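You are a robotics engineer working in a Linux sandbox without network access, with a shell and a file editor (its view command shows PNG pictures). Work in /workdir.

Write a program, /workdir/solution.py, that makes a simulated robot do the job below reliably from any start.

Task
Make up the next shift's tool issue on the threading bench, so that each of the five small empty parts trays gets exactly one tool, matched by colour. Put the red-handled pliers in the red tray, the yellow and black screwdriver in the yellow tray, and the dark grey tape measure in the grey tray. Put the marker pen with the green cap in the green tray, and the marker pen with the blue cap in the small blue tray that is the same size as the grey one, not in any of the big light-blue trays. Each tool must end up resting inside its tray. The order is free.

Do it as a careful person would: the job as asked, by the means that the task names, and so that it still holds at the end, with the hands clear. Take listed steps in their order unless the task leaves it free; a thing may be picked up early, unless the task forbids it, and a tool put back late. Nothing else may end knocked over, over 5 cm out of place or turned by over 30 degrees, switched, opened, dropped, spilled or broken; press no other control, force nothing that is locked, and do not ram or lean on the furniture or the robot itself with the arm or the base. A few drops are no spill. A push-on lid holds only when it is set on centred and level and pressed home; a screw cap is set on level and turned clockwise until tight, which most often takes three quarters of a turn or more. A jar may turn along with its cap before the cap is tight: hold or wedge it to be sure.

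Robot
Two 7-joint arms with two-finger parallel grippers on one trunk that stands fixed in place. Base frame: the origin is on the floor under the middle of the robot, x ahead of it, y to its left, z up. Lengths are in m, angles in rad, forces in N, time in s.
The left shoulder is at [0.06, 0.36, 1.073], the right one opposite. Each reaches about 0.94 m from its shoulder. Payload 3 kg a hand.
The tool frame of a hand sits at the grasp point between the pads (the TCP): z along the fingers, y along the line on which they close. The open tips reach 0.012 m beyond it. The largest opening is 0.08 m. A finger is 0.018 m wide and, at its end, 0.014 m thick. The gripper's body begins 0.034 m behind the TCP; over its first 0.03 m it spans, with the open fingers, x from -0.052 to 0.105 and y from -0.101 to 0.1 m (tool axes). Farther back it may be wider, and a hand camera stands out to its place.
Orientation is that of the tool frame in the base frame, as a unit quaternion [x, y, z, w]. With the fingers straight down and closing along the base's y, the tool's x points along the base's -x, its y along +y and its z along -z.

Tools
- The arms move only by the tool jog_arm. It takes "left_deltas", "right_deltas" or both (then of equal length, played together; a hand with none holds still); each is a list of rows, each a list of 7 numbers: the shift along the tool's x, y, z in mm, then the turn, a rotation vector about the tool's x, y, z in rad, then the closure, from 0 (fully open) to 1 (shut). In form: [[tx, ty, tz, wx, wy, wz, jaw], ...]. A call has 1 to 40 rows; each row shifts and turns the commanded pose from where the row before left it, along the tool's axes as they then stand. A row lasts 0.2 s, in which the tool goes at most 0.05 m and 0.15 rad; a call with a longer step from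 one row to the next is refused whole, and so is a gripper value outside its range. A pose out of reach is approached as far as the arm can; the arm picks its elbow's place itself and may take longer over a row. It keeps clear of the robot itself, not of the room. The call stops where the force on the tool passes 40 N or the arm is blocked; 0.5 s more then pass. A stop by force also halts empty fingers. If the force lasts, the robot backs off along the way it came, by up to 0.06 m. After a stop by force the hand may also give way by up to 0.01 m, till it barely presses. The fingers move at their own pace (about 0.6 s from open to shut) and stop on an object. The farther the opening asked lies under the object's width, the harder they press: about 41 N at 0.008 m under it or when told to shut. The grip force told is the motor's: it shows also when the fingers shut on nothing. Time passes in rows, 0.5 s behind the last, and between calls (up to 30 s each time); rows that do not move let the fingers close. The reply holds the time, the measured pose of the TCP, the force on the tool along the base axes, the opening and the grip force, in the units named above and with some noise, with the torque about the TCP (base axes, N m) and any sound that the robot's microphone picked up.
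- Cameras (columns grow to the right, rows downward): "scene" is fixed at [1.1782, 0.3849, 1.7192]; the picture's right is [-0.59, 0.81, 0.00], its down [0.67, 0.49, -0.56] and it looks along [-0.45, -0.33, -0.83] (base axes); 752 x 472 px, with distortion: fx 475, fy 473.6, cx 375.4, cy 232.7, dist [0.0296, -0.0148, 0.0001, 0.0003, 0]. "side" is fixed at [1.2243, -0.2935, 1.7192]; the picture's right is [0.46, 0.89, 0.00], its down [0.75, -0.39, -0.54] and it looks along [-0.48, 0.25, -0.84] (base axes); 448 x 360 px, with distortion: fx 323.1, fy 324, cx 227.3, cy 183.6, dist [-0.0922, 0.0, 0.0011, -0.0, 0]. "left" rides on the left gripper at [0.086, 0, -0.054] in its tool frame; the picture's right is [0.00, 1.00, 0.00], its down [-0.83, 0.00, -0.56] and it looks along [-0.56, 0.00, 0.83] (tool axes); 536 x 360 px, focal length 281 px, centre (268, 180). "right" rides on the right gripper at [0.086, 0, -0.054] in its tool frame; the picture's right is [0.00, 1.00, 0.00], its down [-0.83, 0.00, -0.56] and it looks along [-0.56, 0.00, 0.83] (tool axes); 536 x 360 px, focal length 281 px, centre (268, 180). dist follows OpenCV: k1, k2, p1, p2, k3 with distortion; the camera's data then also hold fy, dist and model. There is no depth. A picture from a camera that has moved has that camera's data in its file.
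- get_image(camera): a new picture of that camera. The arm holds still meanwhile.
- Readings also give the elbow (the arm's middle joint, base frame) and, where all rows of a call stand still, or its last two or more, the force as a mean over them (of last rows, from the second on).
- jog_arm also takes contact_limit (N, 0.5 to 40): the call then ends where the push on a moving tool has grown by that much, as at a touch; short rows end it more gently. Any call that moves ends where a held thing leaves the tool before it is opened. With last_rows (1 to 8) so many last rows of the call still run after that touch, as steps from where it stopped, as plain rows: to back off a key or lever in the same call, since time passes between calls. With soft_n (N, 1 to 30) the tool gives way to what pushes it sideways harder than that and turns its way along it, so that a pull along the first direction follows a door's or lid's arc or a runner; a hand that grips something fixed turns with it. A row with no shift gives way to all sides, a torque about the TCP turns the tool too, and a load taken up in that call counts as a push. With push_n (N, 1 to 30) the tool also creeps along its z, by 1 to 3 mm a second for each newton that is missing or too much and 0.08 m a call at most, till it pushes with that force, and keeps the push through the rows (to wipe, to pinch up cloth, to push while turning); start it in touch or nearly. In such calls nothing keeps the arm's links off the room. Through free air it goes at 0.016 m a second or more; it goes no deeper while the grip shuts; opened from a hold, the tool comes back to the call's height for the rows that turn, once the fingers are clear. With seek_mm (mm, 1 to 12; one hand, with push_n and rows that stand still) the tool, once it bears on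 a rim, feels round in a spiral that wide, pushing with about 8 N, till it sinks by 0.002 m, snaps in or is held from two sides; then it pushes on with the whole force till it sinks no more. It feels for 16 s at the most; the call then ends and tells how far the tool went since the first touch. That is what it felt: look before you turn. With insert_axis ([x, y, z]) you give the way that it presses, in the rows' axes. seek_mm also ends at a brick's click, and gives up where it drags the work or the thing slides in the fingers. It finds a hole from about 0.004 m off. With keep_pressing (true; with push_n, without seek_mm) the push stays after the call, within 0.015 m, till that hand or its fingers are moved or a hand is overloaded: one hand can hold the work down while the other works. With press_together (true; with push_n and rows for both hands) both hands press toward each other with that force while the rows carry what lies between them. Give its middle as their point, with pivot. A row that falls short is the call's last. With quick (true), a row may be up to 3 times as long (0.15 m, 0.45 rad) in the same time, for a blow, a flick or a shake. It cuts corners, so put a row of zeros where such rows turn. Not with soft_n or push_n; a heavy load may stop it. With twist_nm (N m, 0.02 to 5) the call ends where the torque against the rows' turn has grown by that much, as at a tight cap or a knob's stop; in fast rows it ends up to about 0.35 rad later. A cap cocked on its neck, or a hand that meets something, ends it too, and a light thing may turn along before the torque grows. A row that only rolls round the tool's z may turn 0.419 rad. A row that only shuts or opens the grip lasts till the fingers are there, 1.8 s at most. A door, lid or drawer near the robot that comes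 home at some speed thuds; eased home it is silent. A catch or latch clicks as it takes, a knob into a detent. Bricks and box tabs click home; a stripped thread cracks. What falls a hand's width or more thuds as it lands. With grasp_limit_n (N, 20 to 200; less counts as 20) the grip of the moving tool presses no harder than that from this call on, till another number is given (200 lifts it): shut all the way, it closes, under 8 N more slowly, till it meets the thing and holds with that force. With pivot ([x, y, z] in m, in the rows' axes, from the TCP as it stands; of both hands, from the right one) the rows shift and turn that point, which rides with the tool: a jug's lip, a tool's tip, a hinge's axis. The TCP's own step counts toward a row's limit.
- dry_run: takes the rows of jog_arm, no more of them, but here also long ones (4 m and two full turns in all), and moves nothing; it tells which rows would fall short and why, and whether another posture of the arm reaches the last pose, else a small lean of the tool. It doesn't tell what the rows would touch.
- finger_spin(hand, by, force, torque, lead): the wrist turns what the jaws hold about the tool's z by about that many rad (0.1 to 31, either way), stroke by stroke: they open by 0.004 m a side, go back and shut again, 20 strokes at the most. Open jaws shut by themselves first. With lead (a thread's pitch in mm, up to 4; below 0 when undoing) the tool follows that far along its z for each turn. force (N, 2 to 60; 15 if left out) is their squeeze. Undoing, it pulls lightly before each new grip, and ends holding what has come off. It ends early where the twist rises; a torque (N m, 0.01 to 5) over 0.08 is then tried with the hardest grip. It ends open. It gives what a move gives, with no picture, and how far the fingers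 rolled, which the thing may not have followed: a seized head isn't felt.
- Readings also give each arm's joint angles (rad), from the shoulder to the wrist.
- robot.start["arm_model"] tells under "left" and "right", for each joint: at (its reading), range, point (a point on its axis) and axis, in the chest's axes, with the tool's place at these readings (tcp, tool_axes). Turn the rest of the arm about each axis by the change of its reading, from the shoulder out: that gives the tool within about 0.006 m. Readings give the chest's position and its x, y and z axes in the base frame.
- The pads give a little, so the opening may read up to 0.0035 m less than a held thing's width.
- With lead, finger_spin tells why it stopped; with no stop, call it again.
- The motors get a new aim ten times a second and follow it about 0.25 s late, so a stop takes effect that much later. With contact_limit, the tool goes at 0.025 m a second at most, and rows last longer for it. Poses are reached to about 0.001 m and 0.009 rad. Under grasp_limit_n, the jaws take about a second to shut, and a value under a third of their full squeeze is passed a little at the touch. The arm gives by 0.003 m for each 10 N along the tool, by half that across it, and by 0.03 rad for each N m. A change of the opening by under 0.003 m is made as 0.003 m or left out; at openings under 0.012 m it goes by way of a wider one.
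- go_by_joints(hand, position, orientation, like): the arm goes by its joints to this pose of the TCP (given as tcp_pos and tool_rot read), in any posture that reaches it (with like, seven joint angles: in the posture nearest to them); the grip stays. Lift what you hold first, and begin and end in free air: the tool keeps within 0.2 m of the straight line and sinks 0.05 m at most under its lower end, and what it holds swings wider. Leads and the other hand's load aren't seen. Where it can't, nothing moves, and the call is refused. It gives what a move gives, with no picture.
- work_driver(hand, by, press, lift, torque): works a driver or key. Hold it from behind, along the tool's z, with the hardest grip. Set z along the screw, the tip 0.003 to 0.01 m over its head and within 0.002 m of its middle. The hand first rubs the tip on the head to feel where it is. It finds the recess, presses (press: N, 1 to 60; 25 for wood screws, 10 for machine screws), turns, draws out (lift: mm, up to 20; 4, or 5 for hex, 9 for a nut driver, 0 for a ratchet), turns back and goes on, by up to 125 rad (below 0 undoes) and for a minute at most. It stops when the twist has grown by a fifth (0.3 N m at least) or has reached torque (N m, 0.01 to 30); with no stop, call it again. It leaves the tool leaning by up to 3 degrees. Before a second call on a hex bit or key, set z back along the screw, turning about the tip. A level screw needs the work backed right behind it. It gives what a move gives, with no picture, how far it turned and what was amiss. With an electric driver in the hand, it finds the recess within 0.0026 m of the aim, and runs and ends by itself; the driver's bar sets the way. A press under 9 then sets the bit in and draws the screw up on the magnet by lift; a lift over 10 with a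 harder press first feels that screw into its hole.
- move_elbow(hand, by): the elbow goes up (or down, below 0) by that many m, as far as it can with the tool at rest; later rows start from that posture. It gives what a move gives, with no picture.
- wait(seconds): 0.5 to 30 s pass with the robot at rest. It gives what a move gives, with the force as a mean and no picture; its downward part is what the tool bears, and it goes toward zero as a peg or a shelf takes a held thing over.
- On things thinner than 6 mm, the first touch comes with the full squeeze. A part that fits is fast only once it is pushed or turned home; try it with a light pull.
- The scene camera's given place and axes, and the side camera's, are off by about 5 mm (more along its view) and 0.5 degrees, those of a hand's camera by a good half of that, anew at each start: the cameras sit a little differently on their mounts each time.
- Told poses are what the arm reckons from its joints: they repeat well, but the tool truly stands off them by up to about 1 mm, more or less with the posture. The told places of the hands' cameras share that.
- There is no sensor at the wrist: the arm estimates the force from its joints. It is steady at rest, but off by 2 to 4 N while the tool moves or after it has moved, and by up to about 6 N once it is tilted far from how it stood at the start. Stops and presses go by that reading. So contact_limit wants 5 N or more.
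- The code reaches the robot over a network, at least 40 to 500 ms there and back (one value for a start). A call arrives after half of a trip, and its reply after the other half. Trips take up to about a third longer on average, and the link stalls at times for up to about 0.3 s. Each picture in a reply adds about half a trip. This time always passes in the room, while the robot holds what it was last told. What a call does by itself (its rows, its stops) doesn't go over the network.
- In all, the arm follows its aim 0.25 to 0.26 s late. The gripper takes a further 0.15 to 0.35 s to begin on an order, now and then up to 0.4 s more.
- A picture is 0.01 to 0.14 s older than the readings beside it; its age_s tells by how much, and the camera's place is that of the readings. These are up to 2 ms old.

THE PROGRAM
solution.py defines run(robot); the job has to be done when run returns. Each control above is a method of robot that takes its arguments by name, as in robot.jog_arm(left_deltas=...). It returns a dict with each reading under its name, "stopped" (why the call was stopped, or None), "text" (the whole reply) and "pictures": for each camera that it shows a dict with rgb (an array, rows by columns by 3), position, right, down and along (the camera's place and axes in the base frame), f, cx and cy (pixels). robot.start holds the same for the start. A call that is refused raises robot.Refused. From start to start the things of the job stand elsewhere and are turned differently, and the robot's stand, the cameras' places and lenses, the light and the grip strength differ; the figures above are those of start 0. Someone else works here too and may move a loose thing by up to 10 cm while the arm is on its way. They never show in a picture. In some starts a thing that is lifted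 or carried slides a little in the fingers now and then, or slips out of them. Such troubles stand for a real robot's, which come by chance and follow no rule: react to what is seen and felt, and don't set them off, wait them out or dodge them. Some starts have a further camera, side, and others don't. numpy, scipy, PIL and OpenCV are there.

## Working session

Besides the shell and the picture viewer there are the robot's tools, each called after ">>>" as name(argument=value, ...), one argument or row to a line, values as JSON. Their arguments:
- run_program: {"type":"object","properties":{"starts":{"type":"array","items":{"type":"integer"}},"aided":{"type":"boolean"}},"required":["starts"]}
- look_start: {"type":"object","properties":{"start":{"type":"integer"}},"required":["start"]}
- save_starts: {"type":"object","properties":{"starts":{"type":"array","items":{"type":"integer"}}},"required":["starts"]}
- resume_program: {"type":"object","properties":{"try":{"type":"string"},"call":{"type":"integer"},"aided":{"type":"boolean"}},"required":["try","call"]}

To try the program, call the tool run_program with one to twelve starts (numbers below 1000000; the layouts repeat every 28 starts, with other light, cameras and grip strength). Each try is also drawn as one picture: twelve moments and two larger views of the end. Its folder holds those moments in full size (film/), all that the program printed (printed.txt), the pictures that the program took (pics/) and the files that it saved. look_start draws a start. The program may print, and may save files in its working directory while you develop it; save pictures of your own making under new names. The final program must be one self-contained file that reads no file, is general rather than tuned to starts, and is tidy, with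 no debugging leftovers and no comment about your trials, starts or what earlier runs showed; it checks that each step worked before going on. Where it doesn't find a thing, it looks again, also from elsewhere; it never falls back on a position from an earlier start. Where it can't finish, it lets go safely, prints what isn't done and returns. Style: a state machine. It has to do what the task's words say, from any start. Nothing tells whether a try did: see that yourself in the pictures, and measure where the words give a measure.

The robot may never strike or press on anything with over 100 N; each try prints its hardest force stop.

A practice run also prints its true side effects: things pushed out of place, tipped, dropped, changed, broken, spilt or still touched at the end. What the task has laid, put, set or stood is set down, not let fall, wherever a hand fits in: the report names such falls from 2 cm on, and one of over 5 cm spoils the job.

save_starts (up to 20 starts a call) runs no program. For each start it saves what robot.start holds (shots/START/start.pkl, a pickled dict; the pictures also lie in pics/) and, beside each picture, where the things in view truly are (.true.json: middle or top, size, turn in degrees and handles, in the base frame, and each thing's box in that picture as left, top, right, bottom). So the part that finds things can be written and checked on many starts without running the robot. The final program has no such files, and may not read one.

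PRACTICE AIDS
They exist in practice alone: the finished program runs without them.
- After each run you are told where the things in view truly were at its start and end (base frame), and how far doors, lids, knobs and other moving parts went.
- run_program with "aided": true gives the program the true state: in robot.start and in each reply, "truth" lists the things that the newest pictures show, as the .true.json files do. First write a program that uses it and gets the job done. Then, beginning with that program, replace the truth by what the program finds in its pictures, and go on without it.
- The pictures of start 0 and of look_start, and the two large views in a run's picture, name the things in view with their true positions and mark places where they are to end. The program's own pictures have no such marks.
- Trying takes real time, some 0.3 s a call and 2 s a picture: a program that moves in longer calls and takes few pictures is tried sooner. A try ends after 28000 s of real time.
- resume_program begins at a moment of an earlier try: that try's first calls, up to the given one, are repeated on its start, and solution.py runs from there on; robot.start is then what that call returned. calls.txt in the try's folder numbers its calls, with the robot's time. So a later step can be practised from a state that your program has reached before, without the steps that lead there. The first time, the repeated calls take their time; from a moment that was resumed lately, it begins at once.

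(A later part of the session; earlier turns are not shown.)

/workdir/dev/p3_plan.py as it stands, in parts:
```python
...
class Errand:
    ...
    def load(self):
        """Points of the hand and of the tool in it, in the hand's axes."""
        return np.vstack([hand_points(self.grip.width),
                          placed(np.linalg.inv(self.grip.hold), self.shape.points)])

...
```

```bash
cd /workdir && cat dev/p4_job.py && cat dev/hook.py
```

```text
# ---------------------------------------------------------------- the robot

class Rig:
    """The robot's controls, in terms of arms, poses and views."""
    TOUCH = 6.0      # N

    def __init__(self, robot, bench):
        self.robot, self.bench = robot, bench
        self.arms = [Arm("left", 1, robot.start), Arm("right", -1, robot.start)]

    def jog(self, rows, **options):
        """Plays each arm's rows; tells whether they all ran."""
        count = max(len(own) for own in rows.values())
        for first in range(0, count, 40):
            deltas = {arm.name + "_deltas": (own + [arm.row()] * count)[:count][first:first + 40]
                      for arm, own in rows.items()}
            try:
                readings = self.robot.jog_arm(**deltas, **options)
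            except self.robot.Refused:
                return False
            for arm in self.arms:
                arm.update(readings)
            if readings["stopped"]:
                return False
        return True

    def move(self, paths, pace=0.04, turn=0.13):
        """Takes arms through free air along lists of poses; tells whether they got there."""
        if not self.jog({arm: arm.rows(path, pace, turn) for arm, path in paths.items()}):
            return False
        rest = {arm: arm.rows(path[-1:], pace, turn) for arm, path in paths.items()
                if apart(arm.pose, path[-1]) > 0.004}
        return (not rest or self.jog(rest)) and all(
            apart(arm.pose, path[-1]) < 0.006 for arm, path in paths.items())

    def feel_down(self, arm, target):
        """Lowers a hand slowly onto a pose, or until it touches; gives the height left to go."""
        for stage in (raised(target, 0.03), target):
            if not self.jog({arm: arm.rows([stage], 0.003, 0.02)}, contact_limit=self.TOUCH):
                break
        return arm.pose[2, 3] - target[2, 3]

    def set_opening(self, arm, opening):
        arm.opening = min(opening, MAX_OPENING)
        self.jog({arm: [arm.row()]})

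    def view(self, arm, picture=None):
        """What a hand's camera sees, in a new picture unless one is given."""
        picture = picture or self.robot.get_image(camera=arm.name)["pictures"][arm.name]
        view = View(picture, self.bench.height, arm.gains)
        view.correct(arm.mount)
        view.hide_fingers(arm.pose, arm.gap)
        return view

    def room_views(self):
        """What the fixed cameras see."""
        return [View(self.robot.get_image(camera=name)["pictures"][name], self.bench.height)
                for name in ("scene", "side") if name in self.robot.start["pictures"]]

    def tour(self, stations):
        """Takes both hands to each of these stations; gives each arm's views from there."""
        views = {arm: [] for arm in self.arms}
        for station in stations:
            self.move({arm: [arm.station(*station)] for arm in self.arms})
            for arm in self.arms:
                views[arm].append(self.view(arm))
        return views


# ---------------------------------------------------------------- the job

# Stations are (x, y outward, z, yaw, lean); a later tour is made only if the one before fails.
CALIBRATION_TOURS = [
    [(0.62, 0.30, 0.95, 0.0, 0.0), (0.68, 0.36, 0.95, 1.6, 0.0), (0.67, 0.30, 0.93, math.pi, 0.6),
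     (0.66, 0.34, 1.11, math.pi, 0.7)],
    [(0.66, 0.40, 0.95, 2.6, 0.4), (0.70, 0.24, 0.97, 1.2, 0.0), (0.58, 0.38, 0.98, 0.0, 0.0)]]
SURVEY_TOURS = [
    [(0.66, 0.16, 1.11, math.pi, 0.7), (0.66, 0.42, 1.11, math.pi, 0.7)],
    [(0.72, 0.14, 1.03, math.pi, 0.6), (0.60, 0.28, 1.03, math.pi, 0.6),
     (0.72, 0.50, 1.03, 2.8, 0.6), (0.66, 0.42, 1.11, 2.6, 0.6)]]


class State(Enum):
    CALIBRATE = auto()
    SURVEY = auto()
    CHOOSE = auto()
    APPROACH = auto()
    GRASP = auto()
    CARRY = auto()
    ALIGN = auto()
    FIND_TRAY = auto()
    DIVERT = auto()
    LOWER = auto()
    RELEASE = auto()
    FINISH = auto()
    DONE = auto()


class Job:
    """The state machine: each state is a method that acts, checks and names the next state."""
    ERRANDS_PER_TOOL = 6
    LOOKS_PER_ERRAND = 6
    GOOD_PLAN = 9.0

    def __init__(self, robot):
        self.bench = Bench()
        self.rig = Rig(robot, self.bench)
        self.errand = None
        self.errands_begun = Counter()
        self.looks = 0

    def run(self):
        state = State.CALIBRATE
        while state is not State.DONE:
            state = getattr(self, state.name.lower())()

    # -- looking at the whole bench

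    def calibrate(self):
        """Measures the hand cameras' mounts and the bench's height and ends."""
        rig, pictures = self.rig, self.rig.robot.start["pictures"]
        views = {arm: [rig.view(arm, pictures[arm.name])] for arm in rig.arms}
        heights = {}
        for stations in CALIBRATION_TOURS:
            for arm, new_views in rig.tour(stations).items():
                views[arm] += new_views
                result = calibrate(views[arm], arm.side)
                if result:
                    arm.mount, heights[arm] = result
            if len(heights) == len(rig.arms):
                break
        self.bench.height = np.mean(list(heights.values()) or BENCH_HEIGHT)
        for arm in rig.arms:
            overview = views[arm][len(CALIBRATION_TOURS[0])]
            overview.correct(arm.mount)
            arm.gains = overview.gains
        self.bench.ends = sorted(bench_end(views[arm][len(CALIBRATION_TOURS[0])], arm.side,
                                           self.bench.height) for arm in rig.arms)
        return State.SURVEY

    def survey(self):
        """Finds all trays and tools, from more stations if one is missing."""
        views = []
        for stations in SURVEY_TOURS:
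            views += itertools.chain(*self.rig.tour(stations).values())
            if self.bench.read(views):
                break
        return State.CHOOSE

    def choose(self):
        """Picks the next errand: to a tray if one can be planned, else to a handier spot."""
        bench = self.bench
        names = [name for name in TOOLS
                 if name in bench.tools and TRAY_OF[name] in bench.trays and not bench.is_done(name)
                 and self.errands_begun[name] < self.ERRANDS_PER_TOOL]
        for to_tray in (True, False):
            errands = []
            for name in sorted(names, key=self.errands_begun.__getitem__):
                tray = bench.trays[TRAY_OF[name]]
                errands += [Errand(bench, name, arm, None if to_tray else tray.pose[1, 3] / 3).plan()
                            for arm in self.rig.arms if arm.may_reach(bench.tools[name])]
                if any(errand.cost < self.GOOD_PLAN for errand in errands):
                    break
            self.errand = min(errands, key=lambda errand: errand.cost, default=None)
            if self.errand and self.errand.cost < IMPOSSIBLE:
                self.errands_begun[self.errand.name] += 1
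                self.looks = 0
                return State.APPROACH
        return State.FINISH

    # -- picking a tool up

    def approach(self):
        """Looks at the tool from close by, and carries the grip along with what that shows."""
        errand, arm, bench = self.errand, self.errand.arm, self.bench
        arm.opening = errand.grip.opening
        lookout = errand.tool.pose @ errand.grip.grasp @ LOOK_BACK
        self.looks += 1
        if self.looks > self.LOOKS_PER_ERRAND or not self.rig.move({arm: [lookout]}):
            return self.withdraw()
        view = self.rig.view(arm)
        bench.review_trays(view, (errand.tool.pose @ errand.grip.grasp)[:3, 3])
        tool = refit(errand.tool, bench.without_walls([view]))
        if not tool.credible:
            return self.withdraw()
        errand.tool = bench.tools[errand.name] = tool
        if errand.grasp_cost(errand.grip) < IMPOSSIBLE:
            return State.GRASP
        self.errand = Errand(bench, errand.name, arm, errand.spot).plan()
        return State.APPROACH if self.errand.cost < IMPOSSIBLE else self.withdraw()

    def grasp(self):
        """Feels down to the tool, closes the fingers and checks their gap."""
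        errand, arm = self.errand, self.errand.arm
        target = errand.tool.pose @ errand.grip.grasp
        above = self.bench.travelling(target, hand_points(arm.opening))
        if not self.rig.move({arm: [above]}) or self.rig.feel_down(arm, target) > 0.003:
            return self.withdraw()
        self.rig.set_opening(arm, 0.0)
        if not errand.is_held():
            self.rig.set_opening(arm, errand.grip.opening)
            return self.withdraw()
        errand.grip.hold[2, 3] += arm.pose[2, 3] - target[2, 3]
        self.looks = 0
        return State.CARRY

    # -- setting it down

    def carry(self):
        """Takes the tool up and over to where it is to be set down."""
        errand, arm = self.errand, self.errand.arm
        path = [self.bench.travelling(pose, errand.load()) for pose in (arm.pose, errand.set_down)]
        arrived = self.rig.move({arm: path}, pace=0.02, turn=0.1)
        if not errand.is_held():
            return State.RELEASE
        self.looks += 1
        if self.looks > self.LOOKS_PER_ERRAND:
            return State.DIVERT
        return State.ALIGN if arrived else State.CARRY

    def align(self):
        """Measures the tool in the fingers and the tray below, and plans the set-down anew."""
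        errand, arm, bench = self.errand, self.errand.arm, self.bench
        view = self.rig.view(arm)
        errand.measure_hold(view)
        errand.hide_tool(view)
        if errand.spot is None:
            tray = refit(bench.trays[TRAY_OF[errand.name]], [view])
            if not tray.credible:
                return State.FIND_TRAY
            bench.trays[TRAY_OF[errand.name]] = tray
        if not errand.plan_set_down():
            return State.DIVERT
        shift = np.linalg.norm((errand.set_down - arm.pose)[:2, 3])
        return State.LOWER if shift < 0.04 else State.CARRY

    def find_tray(self):
        """Searches for a tray that is no longer under the hand."""
        errand, bench = self.errand, self.bench
        views = [self.rig.view(arm) for arm in self.rig.arms] + self.rig.room_views()
        for view in views:
            errand.hide_tool(view)
        name = TRAY_OF[errand.name]
        tray = best_of(filter(None, (bench.find_tray(name, [view]) for view in views)))
        if not tray:
            return State.DIVERT
        bench.trays[name] = tray
        return State.CARRY if errand.plan_set_down() else State.DIVERT

    def divert(self):
        """Gives up the planned place for a free spot on the bench, or for the place right below."""
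        errand, arm = self.errand, self.errand.arm
        if errand.spot is None:
            errand.spot, self.looks = arm.pose[1, 3], 0
            if errand.plan_set_down():
                return State.CARRY
        self.rig.feel_down(arm, raised(arm.pose, self.bench.height + TIP - arm.pose[2, 3]))
        return State.RELEASE

    def lower(self):
        """Feels down until the tool is at or close over the surface."""
        errand, arm = self.errand, self.errand.arm
        above = self.bench.travelling(errand.set_down, errand.load())
        there = (self.rig.move({arm: [above]}, pace=0.02, turn=0.1)
                 and self.rig.feel_down(arm, errand.set_down) < 0.008)
        return State.RELEASE if there or not errand.is_held() else State.CARRY

    def release(self):
        arm = self.errand.arm
        self.rig.set_opening(arm, max(arm.gap, self.errand.grip.width) + RELEASE_PLAY)
        return self.withdraw()

    def withdraw(self):
        """Lifts the empty hand straight out of the way."""
        arm = self.errand.arm
        clear = self.bench.travelling(arm.pose, hand_points(arm.opening))
        if clear[2, 3] > arm.pose[2, 3]:
            self.rig.move({arm: [clear]}, pace=0.015)
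        arm.opening = MAX_OPENING
        return State.SURVEY

    def finish(self):
        """The hands are empty and high over the bench; says how the last survey found things."""
        undone = [name for name in TOOLS if not self.bench.is_done(name)]
        for name in undone:
            print(f"Not done: the {name} was not seen resting in the {TRAY_OF[name]}.")
        if not undone:
            print("Done: each tool rests in its tray.")
        return State.DONE


def run(robot):
    Job(robot).run()


# ===== development hook (not part of the final program) =====
import pickle as _pk, traceback as _tb, time as _time
class _Spy:
    def __init__(s, r): s.r=r; s.Refused=r.Refused; s.start=r.start; s.log=[]; s.states=[]; s.truth={}; s.last=r.start; s.note('start',{},r.start)
    def note(s,n,k,r):
        q=dict(r); q['pictures']={c:{a:b for a,b in p.items() if a!='rgb'} for c,p in r.get('pictures',{}).items()}; s.log.append((n,k,q))
        if 'clock' in r: s.last=r
        if r.get('stopped') and 'as much as was asked' not in r['stopped']: _say('STOP',len(s.log)-1,r['stopped'][:110])
    def __getattr__(s,n):
        def f(**k):
            try: r=getattr(s.r,n)(**k)
            except s.Refused as e: _say('REFUSED',n,e); s.log.append((n,k,None)); raise
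            s.note(n,k,r); return r
        return f
_L=[]
def _say(*a): _L.append(' '.join(map(str,a)))
def _p(t): return f"{t.pose[0,3]:.3f},{t.pose[1,3]:.3f},{math.degrees(heading(t.pose)):.0f} {t.colour:.2f}/{t.edges:.2f}"
def _lean(p): return math.degrees(math.acos(min(1,-p[2,2])))
def _step(job,spy,state):
    e=job.errand; old=(e.grip.hold.copy(),e.tool,dict(job.bench.trays)) if e and e.grip else None
    new=getattr(job,state.name.lower())(); e=job.errand; b=job.bench; s=''
    if state is State.CALIBRATE: s=f"z{b.height:.4f} ends {b.ends[0]:.3f} {b.ends[1]:.3f}"
    if state is State.SURVEY: s=' | '.join(f"{n[:2]}{'*' if n in TOOLS and b.is_done(n) else ''}{TOOLS[n].index(t.shape) or '' if n in TOOLS else ''} {_p(t)}" for n,t in {**b.trays,**b.tools}.items())+' q '+' '.join(f'{a.joints[2]:.2f}' for a in job.rig.arms)
    if state is State.CHOOSE and new is State.APPROACH:
        s=f"{e.name} {e.arm.name} cost {e.cost:.1f} spot {e.spot} at {e.grip.hold[0,3]:.3f} lean {_lean(e.tool.pose@e.grip.grasp):.0f}/{_lean(e.set_down):.0f} open {e.grip.opening:.3f}"
    if state is State.APPROACH: s=f"{_p(e.tool)} d {np.round(step_between(old[1].pose,e.tool.pose)[[0,1,5]]*(1000,1000,57),1)}"
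    if state is State.GRASP: s=f"gap {e.arm.gap:.4f} F {spy.last[e.arm.name+'_grasp_force']} off {np.round(1000*((e.arm.pose-e.tool.pose@e.grip.grasp)[:3,3]),1)}"
    if state is State.CARRY: s=f"gap {e.arm.gap:.4f}"
    if state is State.ALIGN:
        t=b.trays[TRAY_OF[e.name]]; P=e.set_down@np.linalg.inv(e.grip.hold)
        s=f"hold {np.round(step_between(np.linalg.inv(old[0]),np.linalg.inv(e.grip.hold))*(1000,1000,1000,57,57,57),1)} tray {_p(t)} d {np.round(1000*(t.pose-old[2][TRAY_OF[e.name]].pose)[:2,3],1)} fall {1000*(P[2,3]-b.height-.004-e.tool.shape.rest):.0f}"
    if state is State.LOWER: s=f"off {np.round(1000*((e.arm.pose-e.set_down)[:3,3]),1)} {'touch' if spy.last['stopped'] else ''}"
    spy.states.append((len(spy.log)-1,state.name,new.name,e and e.grip and dict(name=e.name,arm=e.arm.name,hold=e.grip.hold.copy(),old=old and old[0],tool=e.tool.pose,set_down=e.set_down,width=e.grip.width),{n:(t.pose,t.colour,t.edges) for n,t in b.trays.items()},{n:(t.pose,t.colour,t.edges,TOOLS[n].index(t.shape)) for n,t in b.tools.items()}))
    _say(f"[{len(spy.log)-1} {spy.last['clock']:.0f}s] {state.name}>{new.name} {s}")
    return new
def run(robot):
    spy=_Spy(robot); job=Job(spy); state=State.CALIBRATE; seq=[]; t0=_time.time()
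    try:
        while state is not State.DONE:
            seq.append(state.name[:2].lower() if state.name not in('SURVEY','CHOOSE') else {'SURVEY':'|','CHOOSE':''}[state.name]); state=_step(job,spy,state)
            if state is State.APPROACH and seq[-1]=='': seq.append(job.errand.name[:2].upper())
    except Exception:
        _say(_tb.format_exc()); print(_tb.format_exc()[-600:])
    print(' '.join(filter(None,seq)).replace('ap gr ca al lo re','ok'),f"{spy.last['clock']:.0f}s real {_time.time()-t0:.0f}s")
    open('trace.txt','w').write('\n'.join(_L)+'\n'); _pk.dump(spy.log,open('log.pkl','wb')); _pk.dump(spy.states,open('states.pkl','wb'))
```

```bash
cd /workdir && cat dev/rp.py; cat dev/t_plan.py; cat dev/t_lay.py; cut -c1-200 runs/013_start3/trace.txt | grep -v SURVEY\>CH | tail -50; ls runs/013_start3 runs/013_start3/pics | head -30
```

```text
import pickle,glob,sys,time,os
exec(open('/workdir/dev/final.py').read())
np.set_printoptions(precision=4,suppress=True,linewidth=160)
def load(d):
    d=glob.glob(f'/workdir/runs/{d}')[0]; log=pickle.load(open(d+'/log.pkl','rb')); files=sorted(glob.glob(d+'/pics/*.png'))
    rest=[f for f in files if not os.path.basename(f).startswith('000')]
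    for i,(n,k,r) in enumerate(log):
        for c,p in (r or {}).get('pictures',{}).items():
            f=f'{d}/pics/000_{c}.png' if i==0 else rest.pop(0); assert f.endswith(c+'.png'); p['file']=f; p['rgb']=cv2.imread(f)[...,::-1].copy()
    return log
def readings(log,i): return next(r for n,k,r in log[i::-1] if r and 'left_tcp_pos' in r)
class Rec:
    """views of a logged run, with the mounts calibrated as the program does"""
    def __init__(s,d):
        s.log=load(d); s.arms={h:Arm(h,x,s.log[0][2]) for h,x in(('left',1),('right',-1))}; hs=[]; s.height=.75
        s.pics=[i for i,(n,k,r) in enumerate(s.log) if r and r.get('pictures')]
        for h,a in s.arms.items():
            vs=[s.view(i,h) for i in s.pics if h in s.log[i][2]['pictures'] and i<=12]
            a.mount,z=calibrate(vs,a.side); a.gains=vs[-1].gains; hs.append(z)
        s.height=np.mean(hs)
    def view(s,i,h=None):
        P=s.log[i][2]['pictures']; h=h or list(P)[0]
        if h not in s.arms: return View(P[h],s.height)
        a=s.arms[h]; a.update(readings(s.log,i)); v=View(P[h],s.height,a.gains); v.correct(a.mount); v.hide_fingers(a.pose,a.gap); v.arm=a; return v
    def survey(s,i,n=4):
        b=Bench(); b.height=s.height; vs=[s.view(j) for j in [j for j in s.pics if j<=i][-n:]]; b.read(vs); return b,vs
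    def truth(s,i,key):
        for n,k,r in s.log[i::-1]:
            t=[t for t in (r or {}).get('truth',[]) if key in t['name']]
            if t: return t
def draw(v,things,sc=1.0,gain=1.0):
    im=np.clip(v.image*gain*(0.6+0.4*v.clear[...,None]),0,255).astype(np.uint8)[...,::-1]
    im=cv2.resize(im,None,fx=sc,fy=sc,interpolation=cv2.INTER_CUBIC)
    for th in things:
        if th is None: continue
        for m,_,px in v.silhouettes(th.shape,th.pose):
            cv2.polylines(im,[np.round(((px+.5)*sc-.5)*16).astype(np.int32)],True,(255,0,255),1,cv2.LINE_AA,4)
    return im
def grid(ims,cols,out='/workdir/v/a.png'):
    ims=[cv2.resize(i,ims[0].shape[1::-1]) for i in ims]
    while len(ims)%cols: ims.append(ims[0]*0)
    cv2.imwrite(out,np.vstack([np.hstack(ims[j:j+cols]) for j in range(0,len(ims),cols)]))
def show(t): return f"{t.pose[0,3]:.3f},{t.pose[1,3]:.3f},{math.degrees(heading(t.pose)):.0f} {t.colour:.2f}/{t.edges:.2f}" if t else 'None'
import os,pickle,glob,sys,time,json
exec(open('p1_base.py').read()+open('p2_vision.py').read()+open('p3_plan.py').read())
np.set_printoptions(precision=3,suppress=True,linewidth=160)
def layout(i):
    T={}
    for f in glob.glob(f'../shots/{i}/pics/*.true.json'):
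        for t in json.load(open(f))['things']: T[(t['name'],round(t['centre'][0],2),round(t['centre'][1],2))]=t
    T=sorted(T.values(),key=lambda t:t['centre'][1]); b=Bench(); b.ends=(-.625,.63)
    tr=[t for t in T if t['name']=='parts tray']
    if len(tr)!=5: return None
    ty=[t['centre'][1] for t in tr if t['centre'][0]==.88 and t['yaw']==0]
    sh=[d for d in (0,-.05,.05) if all(min(abs(y-d-n) for n in(-.31,-.16,0,.16,.32))<.002 for y in ty)][0]
    b.ends=(-.625+sh,.63+sh)
    for (n,s),t in zip(TRAYS.items(),tr): b.trays[n]=Thing(s,frame((*t['centre'][:2],.75),math.radians(t['yaw'])))
    mk=['green marker','blue marker']
    for t in T:
        n={'pliers':'pliers','cross screwdriver':'screwdriver','tape measure':'tape measure'}.get(t['name']) or (t['name']=='marker pen' and mk.pop(0))
        if n:
            s=TOOLS[n][0]; b.tools[n]=Thing(s,frame((*t['centre'][:2],.75+s.rest),math.radians(t['yaw']))@frame((0,.0075*(n=='pliers'),0)))
    return b
def describe(e):
    g=e.tool.pose@e.grip.grasp; P=e.set_down@np.linalg.inv(e.grip.hold); fall=P[2,3]-.754-e.tool.shape.rest
    cl=lambda p,o:e.bench.clearance(placed(p,hand_points(o)),e.name).min()*1000
    ln=lambda p:math.degrees(math.acos(min(1,-p[2,2])))
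    return f"{e.name[:2]} {e.arm.name[0]} {e.cost:.0f} ln{ln(g):.0f}/{ln(e.set_down):.0f} cl{min(25,cl(g,e.grip.opening)):.0f}/{min(25,cl(e.set_down,e.grip.width+.008)):.0f} f{fall*1000:.0f} x{e.grip.hold[0,3]*1000:.0f}"
if __name__=='__main__':
  for i in map(int,sys.argv[1:]) if sys.argv[1:] else range(28):
    b=layout(i)
    if not b or len(b.tools)<5: print(i,'incomplete'); continue
    st=pickle.load(open(f'../shots/{i}/start.pkl','rb')); arms=[Arm('left',1,st),Arm('right',-1,st)]
    t=time.time(); out=[]; todo=list(TOOLS) if not os.environ.get('ONLY') else [os.environ['ONLY']]; n=0
    while todo:
        es=[]
        for name in todo:
            for a in arms:
                if max(np.linalg.norm((x.pose[:3,3]-a.shoulder)[:2]) for x in(b.tools[name],b.trays[TRAY_OF[name]]))<.98: es.append(Errand(b,name,a).plan()); n+=1
            if es and min(e.cost for e in es)<30: break
        if not es: out.append('NONE'); break
        e=min(es,key=lambda e:e.cost); out.append(describe(e)); todo.remove(e.name)
        b.tools[e.name]=Thing(e.tool.shape,e.set_down@np.linalg.inv(e.grip.hold))
    print(i,' |'.join(out),f'{(time.time()-t)/n:.1f}s',flush=True)
from t_plan import *
ims=[]
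for i in map(int,sys.argv[1:]):
    b=layout(i); im=np.full((480,1400,3),40,np.uint8)
    px=lambda p:np.c_[700-p[:,1]*1000,(1.05-p[:,0])*1000]
    for n,t in {**b.trays,**b.tools}.items():
        for m,pts in t.shape.parts:
            cv2.polylines(im,[convex(px(placed(t.pose,pts))).astype(np.int32)],True,{'red':(0,0,255),'green':(0,255,0),'blue':(255,100,0),'yellow':(0,255,255)}.get(m,(200,200,200)),1,cv2.LINE_AA)
    cv2.putText(im,str(i),(10,30),0,1,(255,255,255)); ims.append(im)
cv2.imwrite('../v/a.png',np.vstack(ims))
[12 12s] CALIBRATE>SURVEY z0.7513 ends -0.622 0.632
[18 18s] CHOOSE>APPROACH tape measure left cost 0.5 spot None at 0.003 lean 12/12 open 0.072
[20 30s] APPROACH>GRASP 0.634,0.223,118 0.64/0.97 d [ 0.1 -0.7  1.4]
[24 38s] GRASP>CARRY gap 0.0321 F 32.5 off [-0.7  0.8  0.8]
[25 42s] CARRY>ALIGN gap 0.0321
[26 42s] ALIGN>LOWER hold [-3.7  0.2  1.2  0.2 -5.6 -1.1] tray 0.880,0.161,0 0.70/0.99 d [-0.7 -0.3] fall 0
[29 51s] LOWER>RELEASE off [0.9 0.3 3.7] touch
[31 54s] RELEASE>SURVEY 
[37 63s] CHOOSE>APPROACH blue marker left cost 7.7 spot None at -0.055 lean 13/19 open 0.045
[39 77s] APPROACH>GRASP 0.720,0.278,-104 0.85/1.00 d [0.  1.3 0.2]
[43 87s] GRASP>CARRY gap 0.0155 F 33.0 off [-0.1 -0.7  0.3]
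[44 95s] CARRY>ALIGN gap 0.0155
[45 95s] ALIGN>LOWER hold [ 1.1  0.   2.8  0.1 -1.9 -0.5] tray 0.931,0.360,78 0.87/1.00 d [-0.6 -1. ] fall 12
[48 104s] LOWER>RELEASE off [0.6 0.1 1.1] 
[50 107s] RELEASE>SURVEY 
[56 113s] CHOOSE>APPROACH pliers right cost 5.1 spot None at 0.013 lean 15/13 open 0.074
[58 126s] APPROACH>GRASP 0.808,-0.453,-153 0.67/0.98 d [ 2.4 -1.5  0. ]
[62 136s] GRASP>CARRY gap 0.0469 F 32.7 off [-0.3 -0.1  0.1]
[63 140s] CARRY>ALIGN gap 0.0469
[64 140s] ALIGN>LOWER hold [-4.7  0.5 -0.6  0.3 -0.5  0.6] tray 0.881,-0.311,0 0.88/1.00 d [-1.7 -0.6] fall 4
[67 148s] LOWER>RELEASE off [-0.5  0.6 -0.3] 
[69 152s] RELEASE>SURVEY 
[75 160s] CHOOSE>APPROACH green marker left cost 11.2 spot None at -0.055 lean 17/16 open 0.033
[77 175s] APPROACH>GRASP 0.708,0.116,81 0.85/1.00 d [0.7 1.6 0.4]
[81 185s] GRASP>CARRY gap 0.0153 F 33.1 off [ 0.2  0.5 -0.2]
[82 190s] CARRY>ALIGN gap 0.0153
[83 190s] ALIGN>LOWER hold [-1.2  1.3  0.3  0.5  0.4  0.4] tray 0.880,0.002,1 0.91/1.00 d [-1.  1.] fall 8
[86 198s] LOWER>RELEASE off [-0.  -0.3 -0.2] 
[88 201s] RELEASE>SURVEY 
[94 208s] CHOOSE>APPROACH screwdriver right cost 18.0 spot None at 0.019 lean 21/15 open 0.012
[96 222s] APPROACH>GRASP 0.756,0.039,-91 0.66/0.96 d [ 2.1 -0.4 -0. ]
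[102 236s] GRASP>SURVEY gap 0.0120 F 0.1 off [ 0.2  0.3 87.1]
[108 242s] CHOOSE>APPROACH screwdriver right cost 19.5 spot None at 0.018 lean 20/13 open 0.012
[110 255s] APPROACH>GRASP 0.758,0.039,-88 0.66/0.98 d [ 2.   0.6 -0.6]
[114 266s] GRASP>SURVEY gap 0.0118 F 0.0 off [-0.8 -1.1 87.9]
[120 272s] CHOOSE>APPROACH screwdriver right cost 19.5 spot None at 0.018 lean 20/13 open 0.012
[123 283s] APPROACH>GRASP 0.757,0.038,-88 0.66/0.99 d [ 3.2 -0.  -0.5]
[127 294s] GRASP>SURVEY gap 0.0118 F 0.0 off [-0.8 -1.8 87.9]
[133 300s] CHOOSE>APPROACH screwdriver right cost 19.6 spot None at 0.019 lean 21/15 open 0.012
[135 311s] APPROACH>GRASP 0.757,0.038,-88 0.66/0.98 d [ 3.2  0.1 -0.4]
[141 326s] GRASP>SURVEY gap 0.0120 F 0.0 off [-0.3  0.1 87.9]
[147 332s] CHOOSE>APPROACH screwdriver right cost 19.7 spot None at 0.018 lean 20/14 open 0.012
[149 343s] APPROACH>GRASP 0.757,0.038,-88 0.66/0.98 d [ 2.7  0.  -0.4]
[155 357s] GRASP>SURVEY gap 0.0120 F 0.0 off [-1.4 -2.6 88.2]
[161 364s] CHOOSE>APPROACH screwdriver right cost 19.6 spot None at 0.018 lean 20/13 open 0.013
[163 381s] APPROACH>GRASP 0.757,0.038,-88 0.66/0.98 d [ 2.8 -0.3 -0.5]
[167 393s] GRASP>SURVEY gap 0.0127 F 0.1 off [-2.  -0.6 87.6]
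[173 399s] CHOOSE>FINISH 
[173 399s] FINISH>DONE 
runs/013_start3:
calls.txt
film
film.png
log.pkl
pics
printed.txt
solution.py
states.pkl
trace.txt

runs/013_start3/pics:
000_left.json
000_left.png
000_right.json
000_right.png
000_scene.json
000_scene.png
000_side.json
000_side.png
002_left.json
002_left.png
003_right.json
003_right.png
006_left.json
006_left.png
007_right.json
007_right.png
009_left.json
009_left.png
```

```bash
cd /workdir/dev && python - <<'E'
import pickle,numpy as np
np.set_printoptions(precision=4,suppress=True,linewidth=160)
log=pickle.load(open('../runs/013_start3/log.pkl','rb'))
for i in list(range(96,103))+list(range(110,115))+list(range(135,142)):
    n,k,r=log[i]
    if n=='jog_arm':
        d=k.get('right_deltas')
        print(i,len(d),{a:b for a,b in k.items() if 'deltas' not in a},np.array(r['right_tcp_pos']),r['right_finger_gap'],r['right_grasp_force'],np.array(r['right_wrist_force']),(r['stopped'] or '')[:150])
E
python t_lay.py 3
```

```text
97 2 {} [0.7532 0.0202 0.8596] 0.0119 0.1 [-1.3 -1.3 -0.2] 
98 20 {'contact_limit': 6.0} [0.7525 0.0218 0.8015] 0.0119 0.0 [ 0.1 -0.7  2.5] 
99 10 {'contact_limit': 6.0} [0.7541 0.0206 0.7724] 0.0119 0.0 [-0.9  0.2  1.1] 
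100 1 {} [0.7541 0.0207 0.7724] 0.0 25.6 [-0.9  0.1  1. ] 
101 1 {} [0.7541 0.0207 0.7724] 0.012 0.0 [-0.9  0.1  1. ] 
102 6 {} [0.7536 0.0206 0.8589] 0.012 0.1 [-1.6 -0.5 -1.2] 
111 2 {} [0.755  0.0205 0.8594] 0.0118 0.1 [-0.7 -0.8 -0.3] 
112 20 {'contact_limit': 6.0} [0.7557 0.0221 0.8027] 0.0118 0.1 [-0.4 -1.4  1.1] 
113 11 {'contact_limit': 6.0} [0.7533 0.0201 0.7839] 0.0118 0.1 [-0.2 -0.8  1.6] 
114 6 {} [0.7547 0.0197 0.8599] 0.0118 0.0 [-1.3  1.1 -1.2] 
136 2 {} [0.7547 0.0189 0.8595] 0.0125 0.1 [-0.4 -0.8 -0.2] 
137 20 {'contact_limit': 6.0} [0.7547 0.0188 0.8015] 0.0125 0.1 [-1.  -1.2  1.7] 
138 10 {'contact_limit': 6.0} [0.7545 0.0186 0.773 ] 0.0125 0.0 [-0.5  0.   1.4] 
139 1 {} [0.7545 0.0186 0.7731] 0.0 22.4 [-0.4  0.   1.4] 
140 1 {} [0.7545 0.0186 0.7731] 0.012 0.1 [-0.4  0.   1.4] 
141 6 {} [0.7547 0.0191 0.8601] 0.012 0.0 [-1.6 -1.   0. ] 
```

View /workdir/v/a.png

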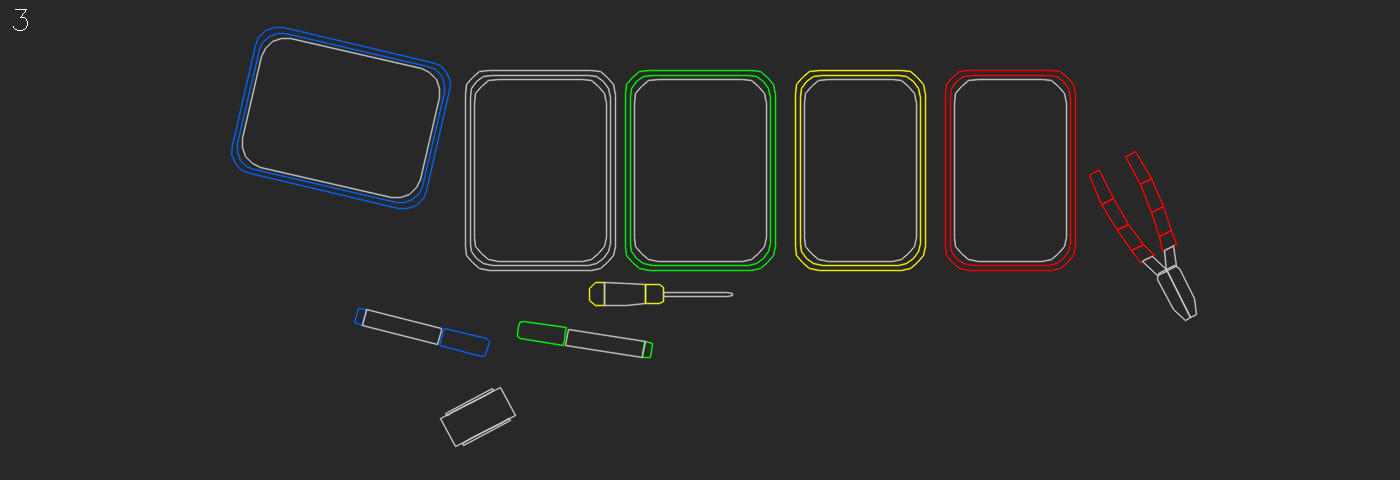

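```bash
cd /workdir/dev && python - <<'E'
import pickle,numpy as np
np.set_printoptions(precision=4,suppress=True,linewidth=160)
log=pickle.load(open('../runs/013_start3/log.pkl','rb'))
for i in (113,126,166):
    n,k,r=log[i]; print(r['text'][:700]); print([x for x in r if 'left' not in x and 'right' not in x]); print(np.array(k['right_deltas'])[[0,-1]])
E
ls ../runs/013_start3/pics | tail -30 | grep png
```

```text
clock: 264.0
left_tcp_pos: [0.661, 0.4191, 1.1108]
left_tool_rot: [0.94, 0.0, 0.341, 0.001]
left_wrist_force: [-0.5, -0.8, -1.4]
left_moment: [0.16, -0.01, 0.23]
left_finger_gap: 0.0799
left_grasp_force: 0.0
left_joint angles: [0.103, -0.086, -0.185, 2.342, 0.213, 0.195, -3.424]
left_elbow: [0.1149, 0.3699, 1.3951]
right_tcp_pos: [0.7533, 0.0201, 0.7839]
right_tool_rot: [0.715, -0.677, 0.031, -0.173]
right_wrist_force: [-0.2, -0.8, 1.6]
right_moment: [0.13, 0.21, 0.14]
right_finger_gap: 0.0118
right_grasp_force: 0.1
right_joint angles: [2.854, -1.735, -1.667, 1.269, -1.838, 1.105, -0.585]
right_elbow: [0.381, -0.369, 1.0139]
right hand out of reach, approached as far as the arm can: row 8 (r
['stopped', 'text', 'clock', 'chest position', 'chest axes', 'truth', 'pictures']
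[[ 0.6466  0.8245  2.5851 -0.0003  0.     -0.0004  0.8558]
 [ 0.642   0.8206  2.5875 -0.0003  0.     -0.0004  0.8558]]
clock: 291.8
left_tcp_pos: [0.6602, 0.4197, 1.1094]
left_tool_rot: [0.938, 0.0, 0.346, 0.001]
left_wrist_force: [0.6, -0.5, 0.3]
left_moment: [0.22, 0.22, 0.15]
left_finger_gap: 0.0799
left_grasp_force: 0.0
left_joint angles: [0.12, -0.087, -0.199, 2.351, 0.236, 0.176, -3.445]
left_elbow: [0.115, 0.37, 1.395]
right_tcp_pos: [0.7533, 0.0183, 0.7754]
right_tool_rot: [0.715, -0.676, 0.035, -0.173]
right_wrist_force: [-0.6, -1.0, 0.5]
right_moment: [0.09, -0.09, 0.13]
right_finger_gap: 0.0118
right_grasp_force: 0.1
right_joint angles: [2.854, -1.737, -1.686, 1.265, -1.843, 1.086, -0.583]
right_elbow: [0.3811, -0.369, 1.012]
right hand out of reach, approached as far as the arm can: row 11 (row 1
['stopped', 'text', 'clock', 'chest position', 'chest axes', 'truth', 'pictures']
[[0.5531 0.7982 2.6303 0.0002 0.0002 0.0002 0.8469]
 [0.5484 0.8029 2.6298 0.0002 0.0002 0.0002 0.8469]]
clock: 390.9
left_tcp_pos: [0.6603, 0.4196, 1.1111]
left_tool_rot: [0.94, 0.001, 0.342, 0.001]
left_wrist_force: [-0.3, -2.8, -0.8]
left_moment: [0.35, -0.07, 0.26]
left_finger_gap: 0.0799
left_grasp_force: 0.0
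left_joint angles: [0.106, -0.087, -0.188, 2.344, 0.211, 0.192, -3.419]
left_elbow: [0.1139, 0.3699, 1.395]
right_tcp_pos: [0.7531, 0.0187, 0.7834]
right_tool_rot: [0.716, -0.676, 0.036, -0.169]
right_wrist_force: [-0.4, 0.0, 0.9]
right_moment: [0.01, -0.03, 0.07]
right_finger_gap: 0.0127
right_grasp_force: 0.0
right_joint angles: [2.855, -1.726, -1.674, 1.271, -1.838, 1.11, -0.583]
right_elbow: [0.3809, -0.3689, 1.0159]
right hand out of reach, approached as far as the arm can: row 8
['stopped', 'text', 'clock', 'chest position', 'chest axes', 'truth', 'pictures']
[[ 0.4783  0.7829  2.5786  0.0001 -0.0002 -0.      0.8374]
 [ 0.4821  0.7861  2.5769  0.0001 -0.0002 -0.      0.8374]]
164_right.png
173_left.png
174_right.png
176_left.png
177_right.png
180_right.png
188_left.png
189_right.png
192_left.png
193_right.png
195_right.png
202_left.png
203_right.png
205_left.png
206_right.png
```

```bash
cd /workdir/dev && python - <<'E'
import pickle,numpy as np,glob
np.set_printoptions(precision=2,suppress=True,linewidth=160)
log=pickle.load(open('../runs/013_start3/log.pkl','rb'))
print(log[113][2]['text'][640:1200])
for k,v in log[0][2]['arm_model'].items():
    print(k,v if not isinstance(v,dict) else {a:(b if a!='joints' else [ (j['range'],np.round(j['point'],3).tolist(),np.round(j['axis'],2).tolist()) for j in b]) for a,b in v.items()})
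for i,(n,k,r) in enumerate(log[:120]):
    if n=='jog_arm' and 'right_deltas' in k: print(i,np.array(r['right_tcp_pos']),np.array(r['right_joint angles']),np.array(r['right_elbow']))
E
```

```text
and out of reach, approached as far as the arm can: row 8 (row 8: joint 1, 2 at its end (1 is at the shoulder); short by 0.004 m and 0.0 rad)
right joints allow a turn about the tool's z of: [2.618, -2.967]
chest position: [0.0, 0.0002, 1.0731]
chest axes: [[1.0, 0.0, 0.0], [0.0, 1.0, 0.0], [0.0, 0.0, 1.0]]
left {'at': [0.09477, -0.07348, 0.05219, 2.08096, 0.00367, 1.13481, 0.14434], 'range': [[-2.86234, 2.86234], [-1.72788, 1.72788], [-2.86234, 2.86234], [0.10472, 3.03687], [-2.86234, 2.86234], [-0.57596, 3.12414], [-3.64774, 2.07694]], 'point': [[0.06, 0.36, 0.0], [0.06, 0.36, 0.0], [0.0369, 0.3622, 0.3151], [0.1183, 0.3501, 0.3212], [0.4971, 0.2945, 0.2335], [0.4971, 0.2945, 0.2335], [0.5841, 0.2818, 0.1264]], 'axis': [[0.0, 0.0, -1.0], [0.0946, 0.9955, 0.0], [0.073, -0.0069, -0.9973], [0.1462, 0.9892, 0.0038], [-0.8966, 0.1309, 0.4231], [0.1447, 0.9895, 0.0005], [0.0008, -0.0007, 1.0]], 'slides': [False, False, False, False, False, False, False], 'tcp': [0.584, 0.2819, 0.0264], 'tool_axes': [[-1.0, 0.0008, 0.0008], [0.0008, 1.0, 0.0007], [-0.0008, 0.0007, -1.0]]}
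right {'at': [0.19565, 0.11222, 0.07679, 2.00608, -0.00873, 1.02311, 0.27751], 'range': [[-2.86234, 2.86234], [-1.72788, 1.72788], [-2.86234, 2.86234], [0.10472, 3.03687], [-2.86234, 2.86234], [-0.57596, 3.12414], [-3.64774, 2.07694]], 'point': [[0.06, -0.36, 0.0], [0.06, -0.36, 0.0], [0.0947, -0.3531, 0.314], [0.1737, -0.331, 0.3048], [0.5306, -0.2303, 0.1754], [0.5306, -0.2303, 0.1754], [0.6153, -0.2061, 0.0685]], 'axis': [[0.0, 0.0, 1.0], [-0.1945, 0.9809, 0.0], [0.1099, 0.0218, 0.9937], [-0.2687, 0.9632, 0.0086], [0.8213, 0.2338, -0.5203], [-0.2731, 0.962, 0.0012], [0.0001, 0.0013, -1.0]], 'slides': [False, False, False, False, False, False, False], 'tcp': [0.6153, -0.206, -0.0315], 'tool_axes': [[-1.0, 0.0009, -0.0001], [0.0009, 1.0, 0.0013], [0.0001, 0.0013, -1.0]]}
1 [ 0.62 -0.3   0.95] [0.1  0.2  0.01 2.15 0.   0.8  0.11] [ 0.2  -0.34  1.37]
4 [ 0.68 -0.36  0.95] [-0.14  0.35  0.15  1.92 -0.07  0.87 -1.56] [ 0.25 -0.37  1.34]
7 [ 0.67 -0.3   0.93] [ 0.1   0.3  -0.13  2.27 -0.9  -0.05 -2.23] [ 0.23 -0.35  1.35]
10 [ 0.66 -0.34  1.11] [-0.27 -0.1   0.3   2.36 -0.    0.18 -3.09] [ 0.11 -0.35  1.4 ]
13 [ 0.66 -0.16  1.11] [-0.26  0.    0.57  2.19 -0.64  0.34 -2.29] [ 0.14 -0.33  1.39]
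16 [ 0.66 -0.42  1.11] [-0.17 -0.08  0.1   2.33  0.32  0.2  -3.52] [ 0.12 -0.36  1.4 ]
32 [ 0.66 -0.16  1.11] [-0.18  0.    0.49  2.19 -0.64  0.33 -2.29] [ 0.14 -0.33  1.39]
35 [ 0.66 -0.42  1.11] [-0.1  -0.09  0.02  2.35  0.29  0.19 -3.48] [ 0.11 -0.36  1.4 ]
51 [ 0.66 -0.16  1.11] [-0.12  0.    0.43  2.2  -0.64  0.33 -2.29] [ 0.14 -0.34  1.39]
54 [ 0.66 -0.42  1.11] [-0.06 -0.09 -0.02  2.34  0.27  0.19 -3.48] [ 0.12 -0.37  1.4 ]
57 [ 0.77 -0.47  0.88] [ 0.07  0.68 -0.29  1.66  0.55  0.68 -1.01] [ 0.32 -0.37  1.27]
59 [ 0.8  -0.46  0.86] [ 0.06  0.79 -0.26  1.54  0.55  0.68 -0.99] [ 0.34 -0.36  1.24]
60 [ 0.8  -0.46  0.8 ] [ 0.04  0.9  -0.22  1.5   0.57  0.6  -1.02] [ 0.36 -0.37  1.21]
61 [ 0.8  -0.46  0.77] [ 0.02  0.96 -0.2   1.48  0.58  0.56 -1.03] [ 0.36 -0.37  1.19]
62 [ 0.8  -0.46  0.77] [ 0.02  0.96 -0.2   1.48  0.58  0.56 -1.02] [ 0.36 -0.37  1.19]
63 [ 0.87 -0.31  0.86] [ 0.33  1.03 -0.42  1.15  0.46  0.81 -0.15] [ 0.36 -0.29  1.17]
65 [ 0.86 -0.31  0.86] [ 0.34  1.02 -0.42  1.17  0.46  0.81 -0.14] [ 0.36 -0.29  1.17]
66 [ 0.86 -0.31  0.81] [ 0.34  1.12 -0.42  1.14  0.51  0.74 -0.16] [ 0.37 -0.29  1.14]
67 [ 0.86 -0.31  0.78] [ 0.32  1.18 -0.4   1.11  0.52  0.7  -0.16] [ 0.37 -0.29  1.12]
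68 [ 0.86 -0.31  0.78] [ 0.32  1.18 -0.4   1.11  0.52  0.71 -0.16] [ 0.38 -0.29  1.12]
69 [ 0.86 -0.31  0.86] [ 0.35  1.02 -0.43  1.19  0.48  0.79 -0.15] [ 0.36 -0.29  1.17]
70 [ 0.66 -0.16  1.11] [ 0.52  0.   -0.21  2.2  -0.65  0.33 -2.28] [ 0.14 -0.34  1.39]
73 [ 0.66 -0.42  1.11] [ 0.62 -0.12 -0.72  2.36  0.04  0.17 -3.3 ] [ 0.11 -0.39  1.39]
89 [ 0.66 -0.16  1.11] [ 0.56  0.   -0.25  2.19 -0.64  0.33 -2.29] [ 0.14 -0.34  1.39]
92 [ 0.66 -0.42  1.11] [ 0.55 -0.11 -0.64  2.35  0.05  0.18 -3.3 ] [ 0.11 -0.39  1.39]
95 [ 0.72 -0.01  0.88] [ 0.81  0.76 -0.39  1.59  0.68  0.58 -1.55] [ 0.27 -0.18  1.25]
97 [0.75 0.02 0.86] [ 0.77  0.92 -0.37  1.38  0.67  0.62 -1.49] [ 0.29 -0.17  1.2 ]
98 [0.75 0.02 0.8 ] [ 0.75  1.03 -0.33  1.33  0.71  0.56 -1.52] [ 0.31 -0.17  1.17]
99 [0.75 0.02 0.77] [ 0.72  1.09 -0.3   1.29  0.72  0.53 -1.54] [ 0.31 -0.17  1.15]
100 [0.75 0.02 0.77] [ 0.72  1.09 -0.3   1.29  0.72  0.53 -1.54] [ 0.31 -0.17  1.15]
101 [0.75 0.02 0.77] [ 0.72  1.09 -0.3   1.29  0.72  0.53 -1.54] [ 0.31 -0.17  1.15]
102 [0.75 0.02 0.86] [ 0.77  0.92 -0.37  1.38  0.68  0.62 -1.5 ] [ 0.29 -0.17  1.2 ]
103 [ 0.66 -0.16  1.11] [ 1.22  0.   -0.91  2.19 -0.65  0.33 -2.28] [ 0.14 -0.33  1.39]
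106 [ 0.66 -0.42  1.11] [ 1.19 -0.29 -1.32  2.32 -0.6   0.24 -2.82] [ 0.11 -0.46  1.38]
109 [ 0.72 -0.    0.88] [ 2.85 -1.07 -2.12  1.55 -1.16  0.78 -0.57] [ 0.37 -0.38  1.19]
111 [0.76 0.02 0.86] [ 2.85 -1.46 -1.81  1.32 -1.53  1.04 -0.58] [ 0.39 -0.37  1.09]
112 [0.76 0.02 0.8 ] [ 2.86 -1.72 -1.64  1.27 -1.83  1.13 -0.59] [ 0.38 -0.37  1.02]
113 [0.75 0.02 0.78] [ 2.85 -1.74 -1.67  1.27 -1.84  1.1  -0.58] [ 0.38 -0.37  1.01]
114 [0.75 0.02 0.86] [ 2.85 -1.5  -1.76  1.32 -1.6   1.08 -0.57] [ 0.39 -0.37  1.08]
115 [ 0.66 -0.16  1.11] [ 2.08 -1.01 -1.37  2.11 -1.65  1.14 -1.9 ] [ 0.26 -0.55  1.26]
118 [ 0.66 -0.42  1.11] [ 1.52 -1.24 -1.31  2.22 -1.61  1.03 -2.36] [ 0.13 -0.65  1.2 ]
```

```bash
cd /workdir/dev && python - <<'E'
import pickle,numpy as np,glob
np.set_printoptions(precision=2,suppress=True,linewidth=160)
for d in sorted(glob.glob('../runs/01[23]*')):
    log=pickle.load(open(d+'/log.pkl','rb'))
    R=[r for n,k,r in log if n=='jog_arm' and r]
    print(d[8:],'out of reach',[i for i,(n,k,r) in enumerate(log) if r and 'out of reach' in r.get('text','')])
    for h in('left','right'):
        q=np.array([r[h+'_joint angles'] for r in R]); print('  ',h,q.min(0),q.max(0))
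E
```

```text
Traceback (most recent call last):
  File "<stdin>", line 4, in <module>
FileNotFoundError: [Errno 2] No such file or directory: '../runs/012_start2/log.pkl'
```

```bash
cd /workdir/dev && python - <<'E'
import pickle,numpy as np,glob
np.set_printoptions(precision=2,suppress=True,linewidth=160)
for d in sorted(glob.glob('../runs/013*')):
    log=pickle.load(open(d+'/log.pkl','rb'))
    R=[r for n,k,r in log if n=='jog_arm' and r]
    print(d[8:],'out of reach',[i for i,(n,k,r) in enumerate(log) if r and 'out of reach' in r.get('text','')])
    for h in('left','right'):
        q=np.array([r[h+'_joint angles'] for r in R]); print('  ',h,q.min(0),q.max(0), 'start',np.array(log[0][2][h+'_joint angles'])[:3])
E
```

```text
013_start0 out of reach []
   left [-0.25 -0.2  -2.48  1.04 -0.86 -0.06 -3.64] [2.4  1.13 0.56 2.36 1.21 1.07 0.23] start [ 0.29 -0.21  0.11]
   right [-0.72 -0.12 -0.76  0.96 -0.86 -0.06 -3.55] [0.76 1.22 1.03 2.36 0.46 0.87 1.28] start [ 0.26 -0.17  0.1 ]
013_start13 out of reach []
   left [-0.42 -0.1  -0.44  0.93 -0.94 -0.07 -3.53] [0.65 1.24 0.73 2.36 0.52 0.99 1.69] start [ 0.17 -0.17  0.09]
   right [-0.27 -0.18 -1.08  1.02 -0.95 -0.05 -3.51] [0.97 1.21 0.58 2.37 0.52 1.1  0.11] start [0.15 0.15 0.08]
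013_start15 out of reach []
   left [-0.3  -0.1  -0.5   0.91 -0.95 -0.05 -3.52] [0.93 1.26 0.61 2.36 0.32 1.08 1.24] start [ 0.21 -0.27  0.16]
   right [-0.29 -0.1  -0.51  0.72 -0.92 -0.07 -3.51] [0.42 1.37 0.59 2.36 0.7  1.54 0.57] start [ 0.2  -0.2   0.11]
013_start18 out of reach []
   left [-0.32 -0.15 -0.96  0.87 -0.99 -0.05 -3.52] [0.86 1.26 0.62 2.36 0.46 1.26 0.12] start [0.1  0.04 0.1 ]
   right [-0.31 -0.1  -0.34  0.96 -0.89 -0.07 -3.5 ] [0.39 1.22 0.61 2.36 0.55 0.88 0.64] start [0.24 0.02 0.07]
013_start22 out of reach []
   left [-0.34 -0.16 -1.02  0.94 -0.95 -0.04 -3.51] [0.92 1.24 0.65 2.37 0.7  0.93 0.3 ] start [0.07 0.1  0.08]
   right [-0.29 -0.14 -0.93  0.89 -0.94 -0.06 -3.51] [0.87 1.25 0.6  2.36 0.59 1.09 0.11] start [0.09 0.05 0.03]
013_start3 out of reach [113, 126, 152, 166]
   left [-0.32 -0.1  -0.43  0.89 -0.96 -0.05 -3.51] [0.58 1.26 0.63 2.37 0.66 1.04 0.98] start [ 0.09 -0.07  0.05]
   right [-0.27 -1.74 -2.12  1.11 -1.84 -0.05 -3.52] [2.86 1.18 0.57 2.36 0.72 1.16 0.11] start [0.2  0.11 0.08]
013_start5 out of reach []
   left [-0.3  -0.36 -2.34  0.97 -0.93 -0.05 -3.67] [2.28 1.23 0.61 2.36 1.39 1.03 0.12] start [ 0.16 -0.13  0.12]
   right [-0.24 -0.1  -0.43  1.06 -0.89 -0.07 -3.51] [0.41 1.19 0.54 2.36 0.33 1.27 0.98] start [ 0.29 -0.04  0.08]
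013_start9 out of reach []
   left [-0.32 -0.18 -2.36  0.83 -0.95 -0.05 -3.66] [2.3  1.36 0.62 2.36 1.23 1.27 0.9 ] start [0.15 0.22 0.08]
   right [-0.5  -0.09 -0.27  0.84 -0.86 -0.07 -3.54] [0.27 1.29 0.81 2.36 0.36 0.87 0.98] start [ 0.3  -0.22  0.13]
```

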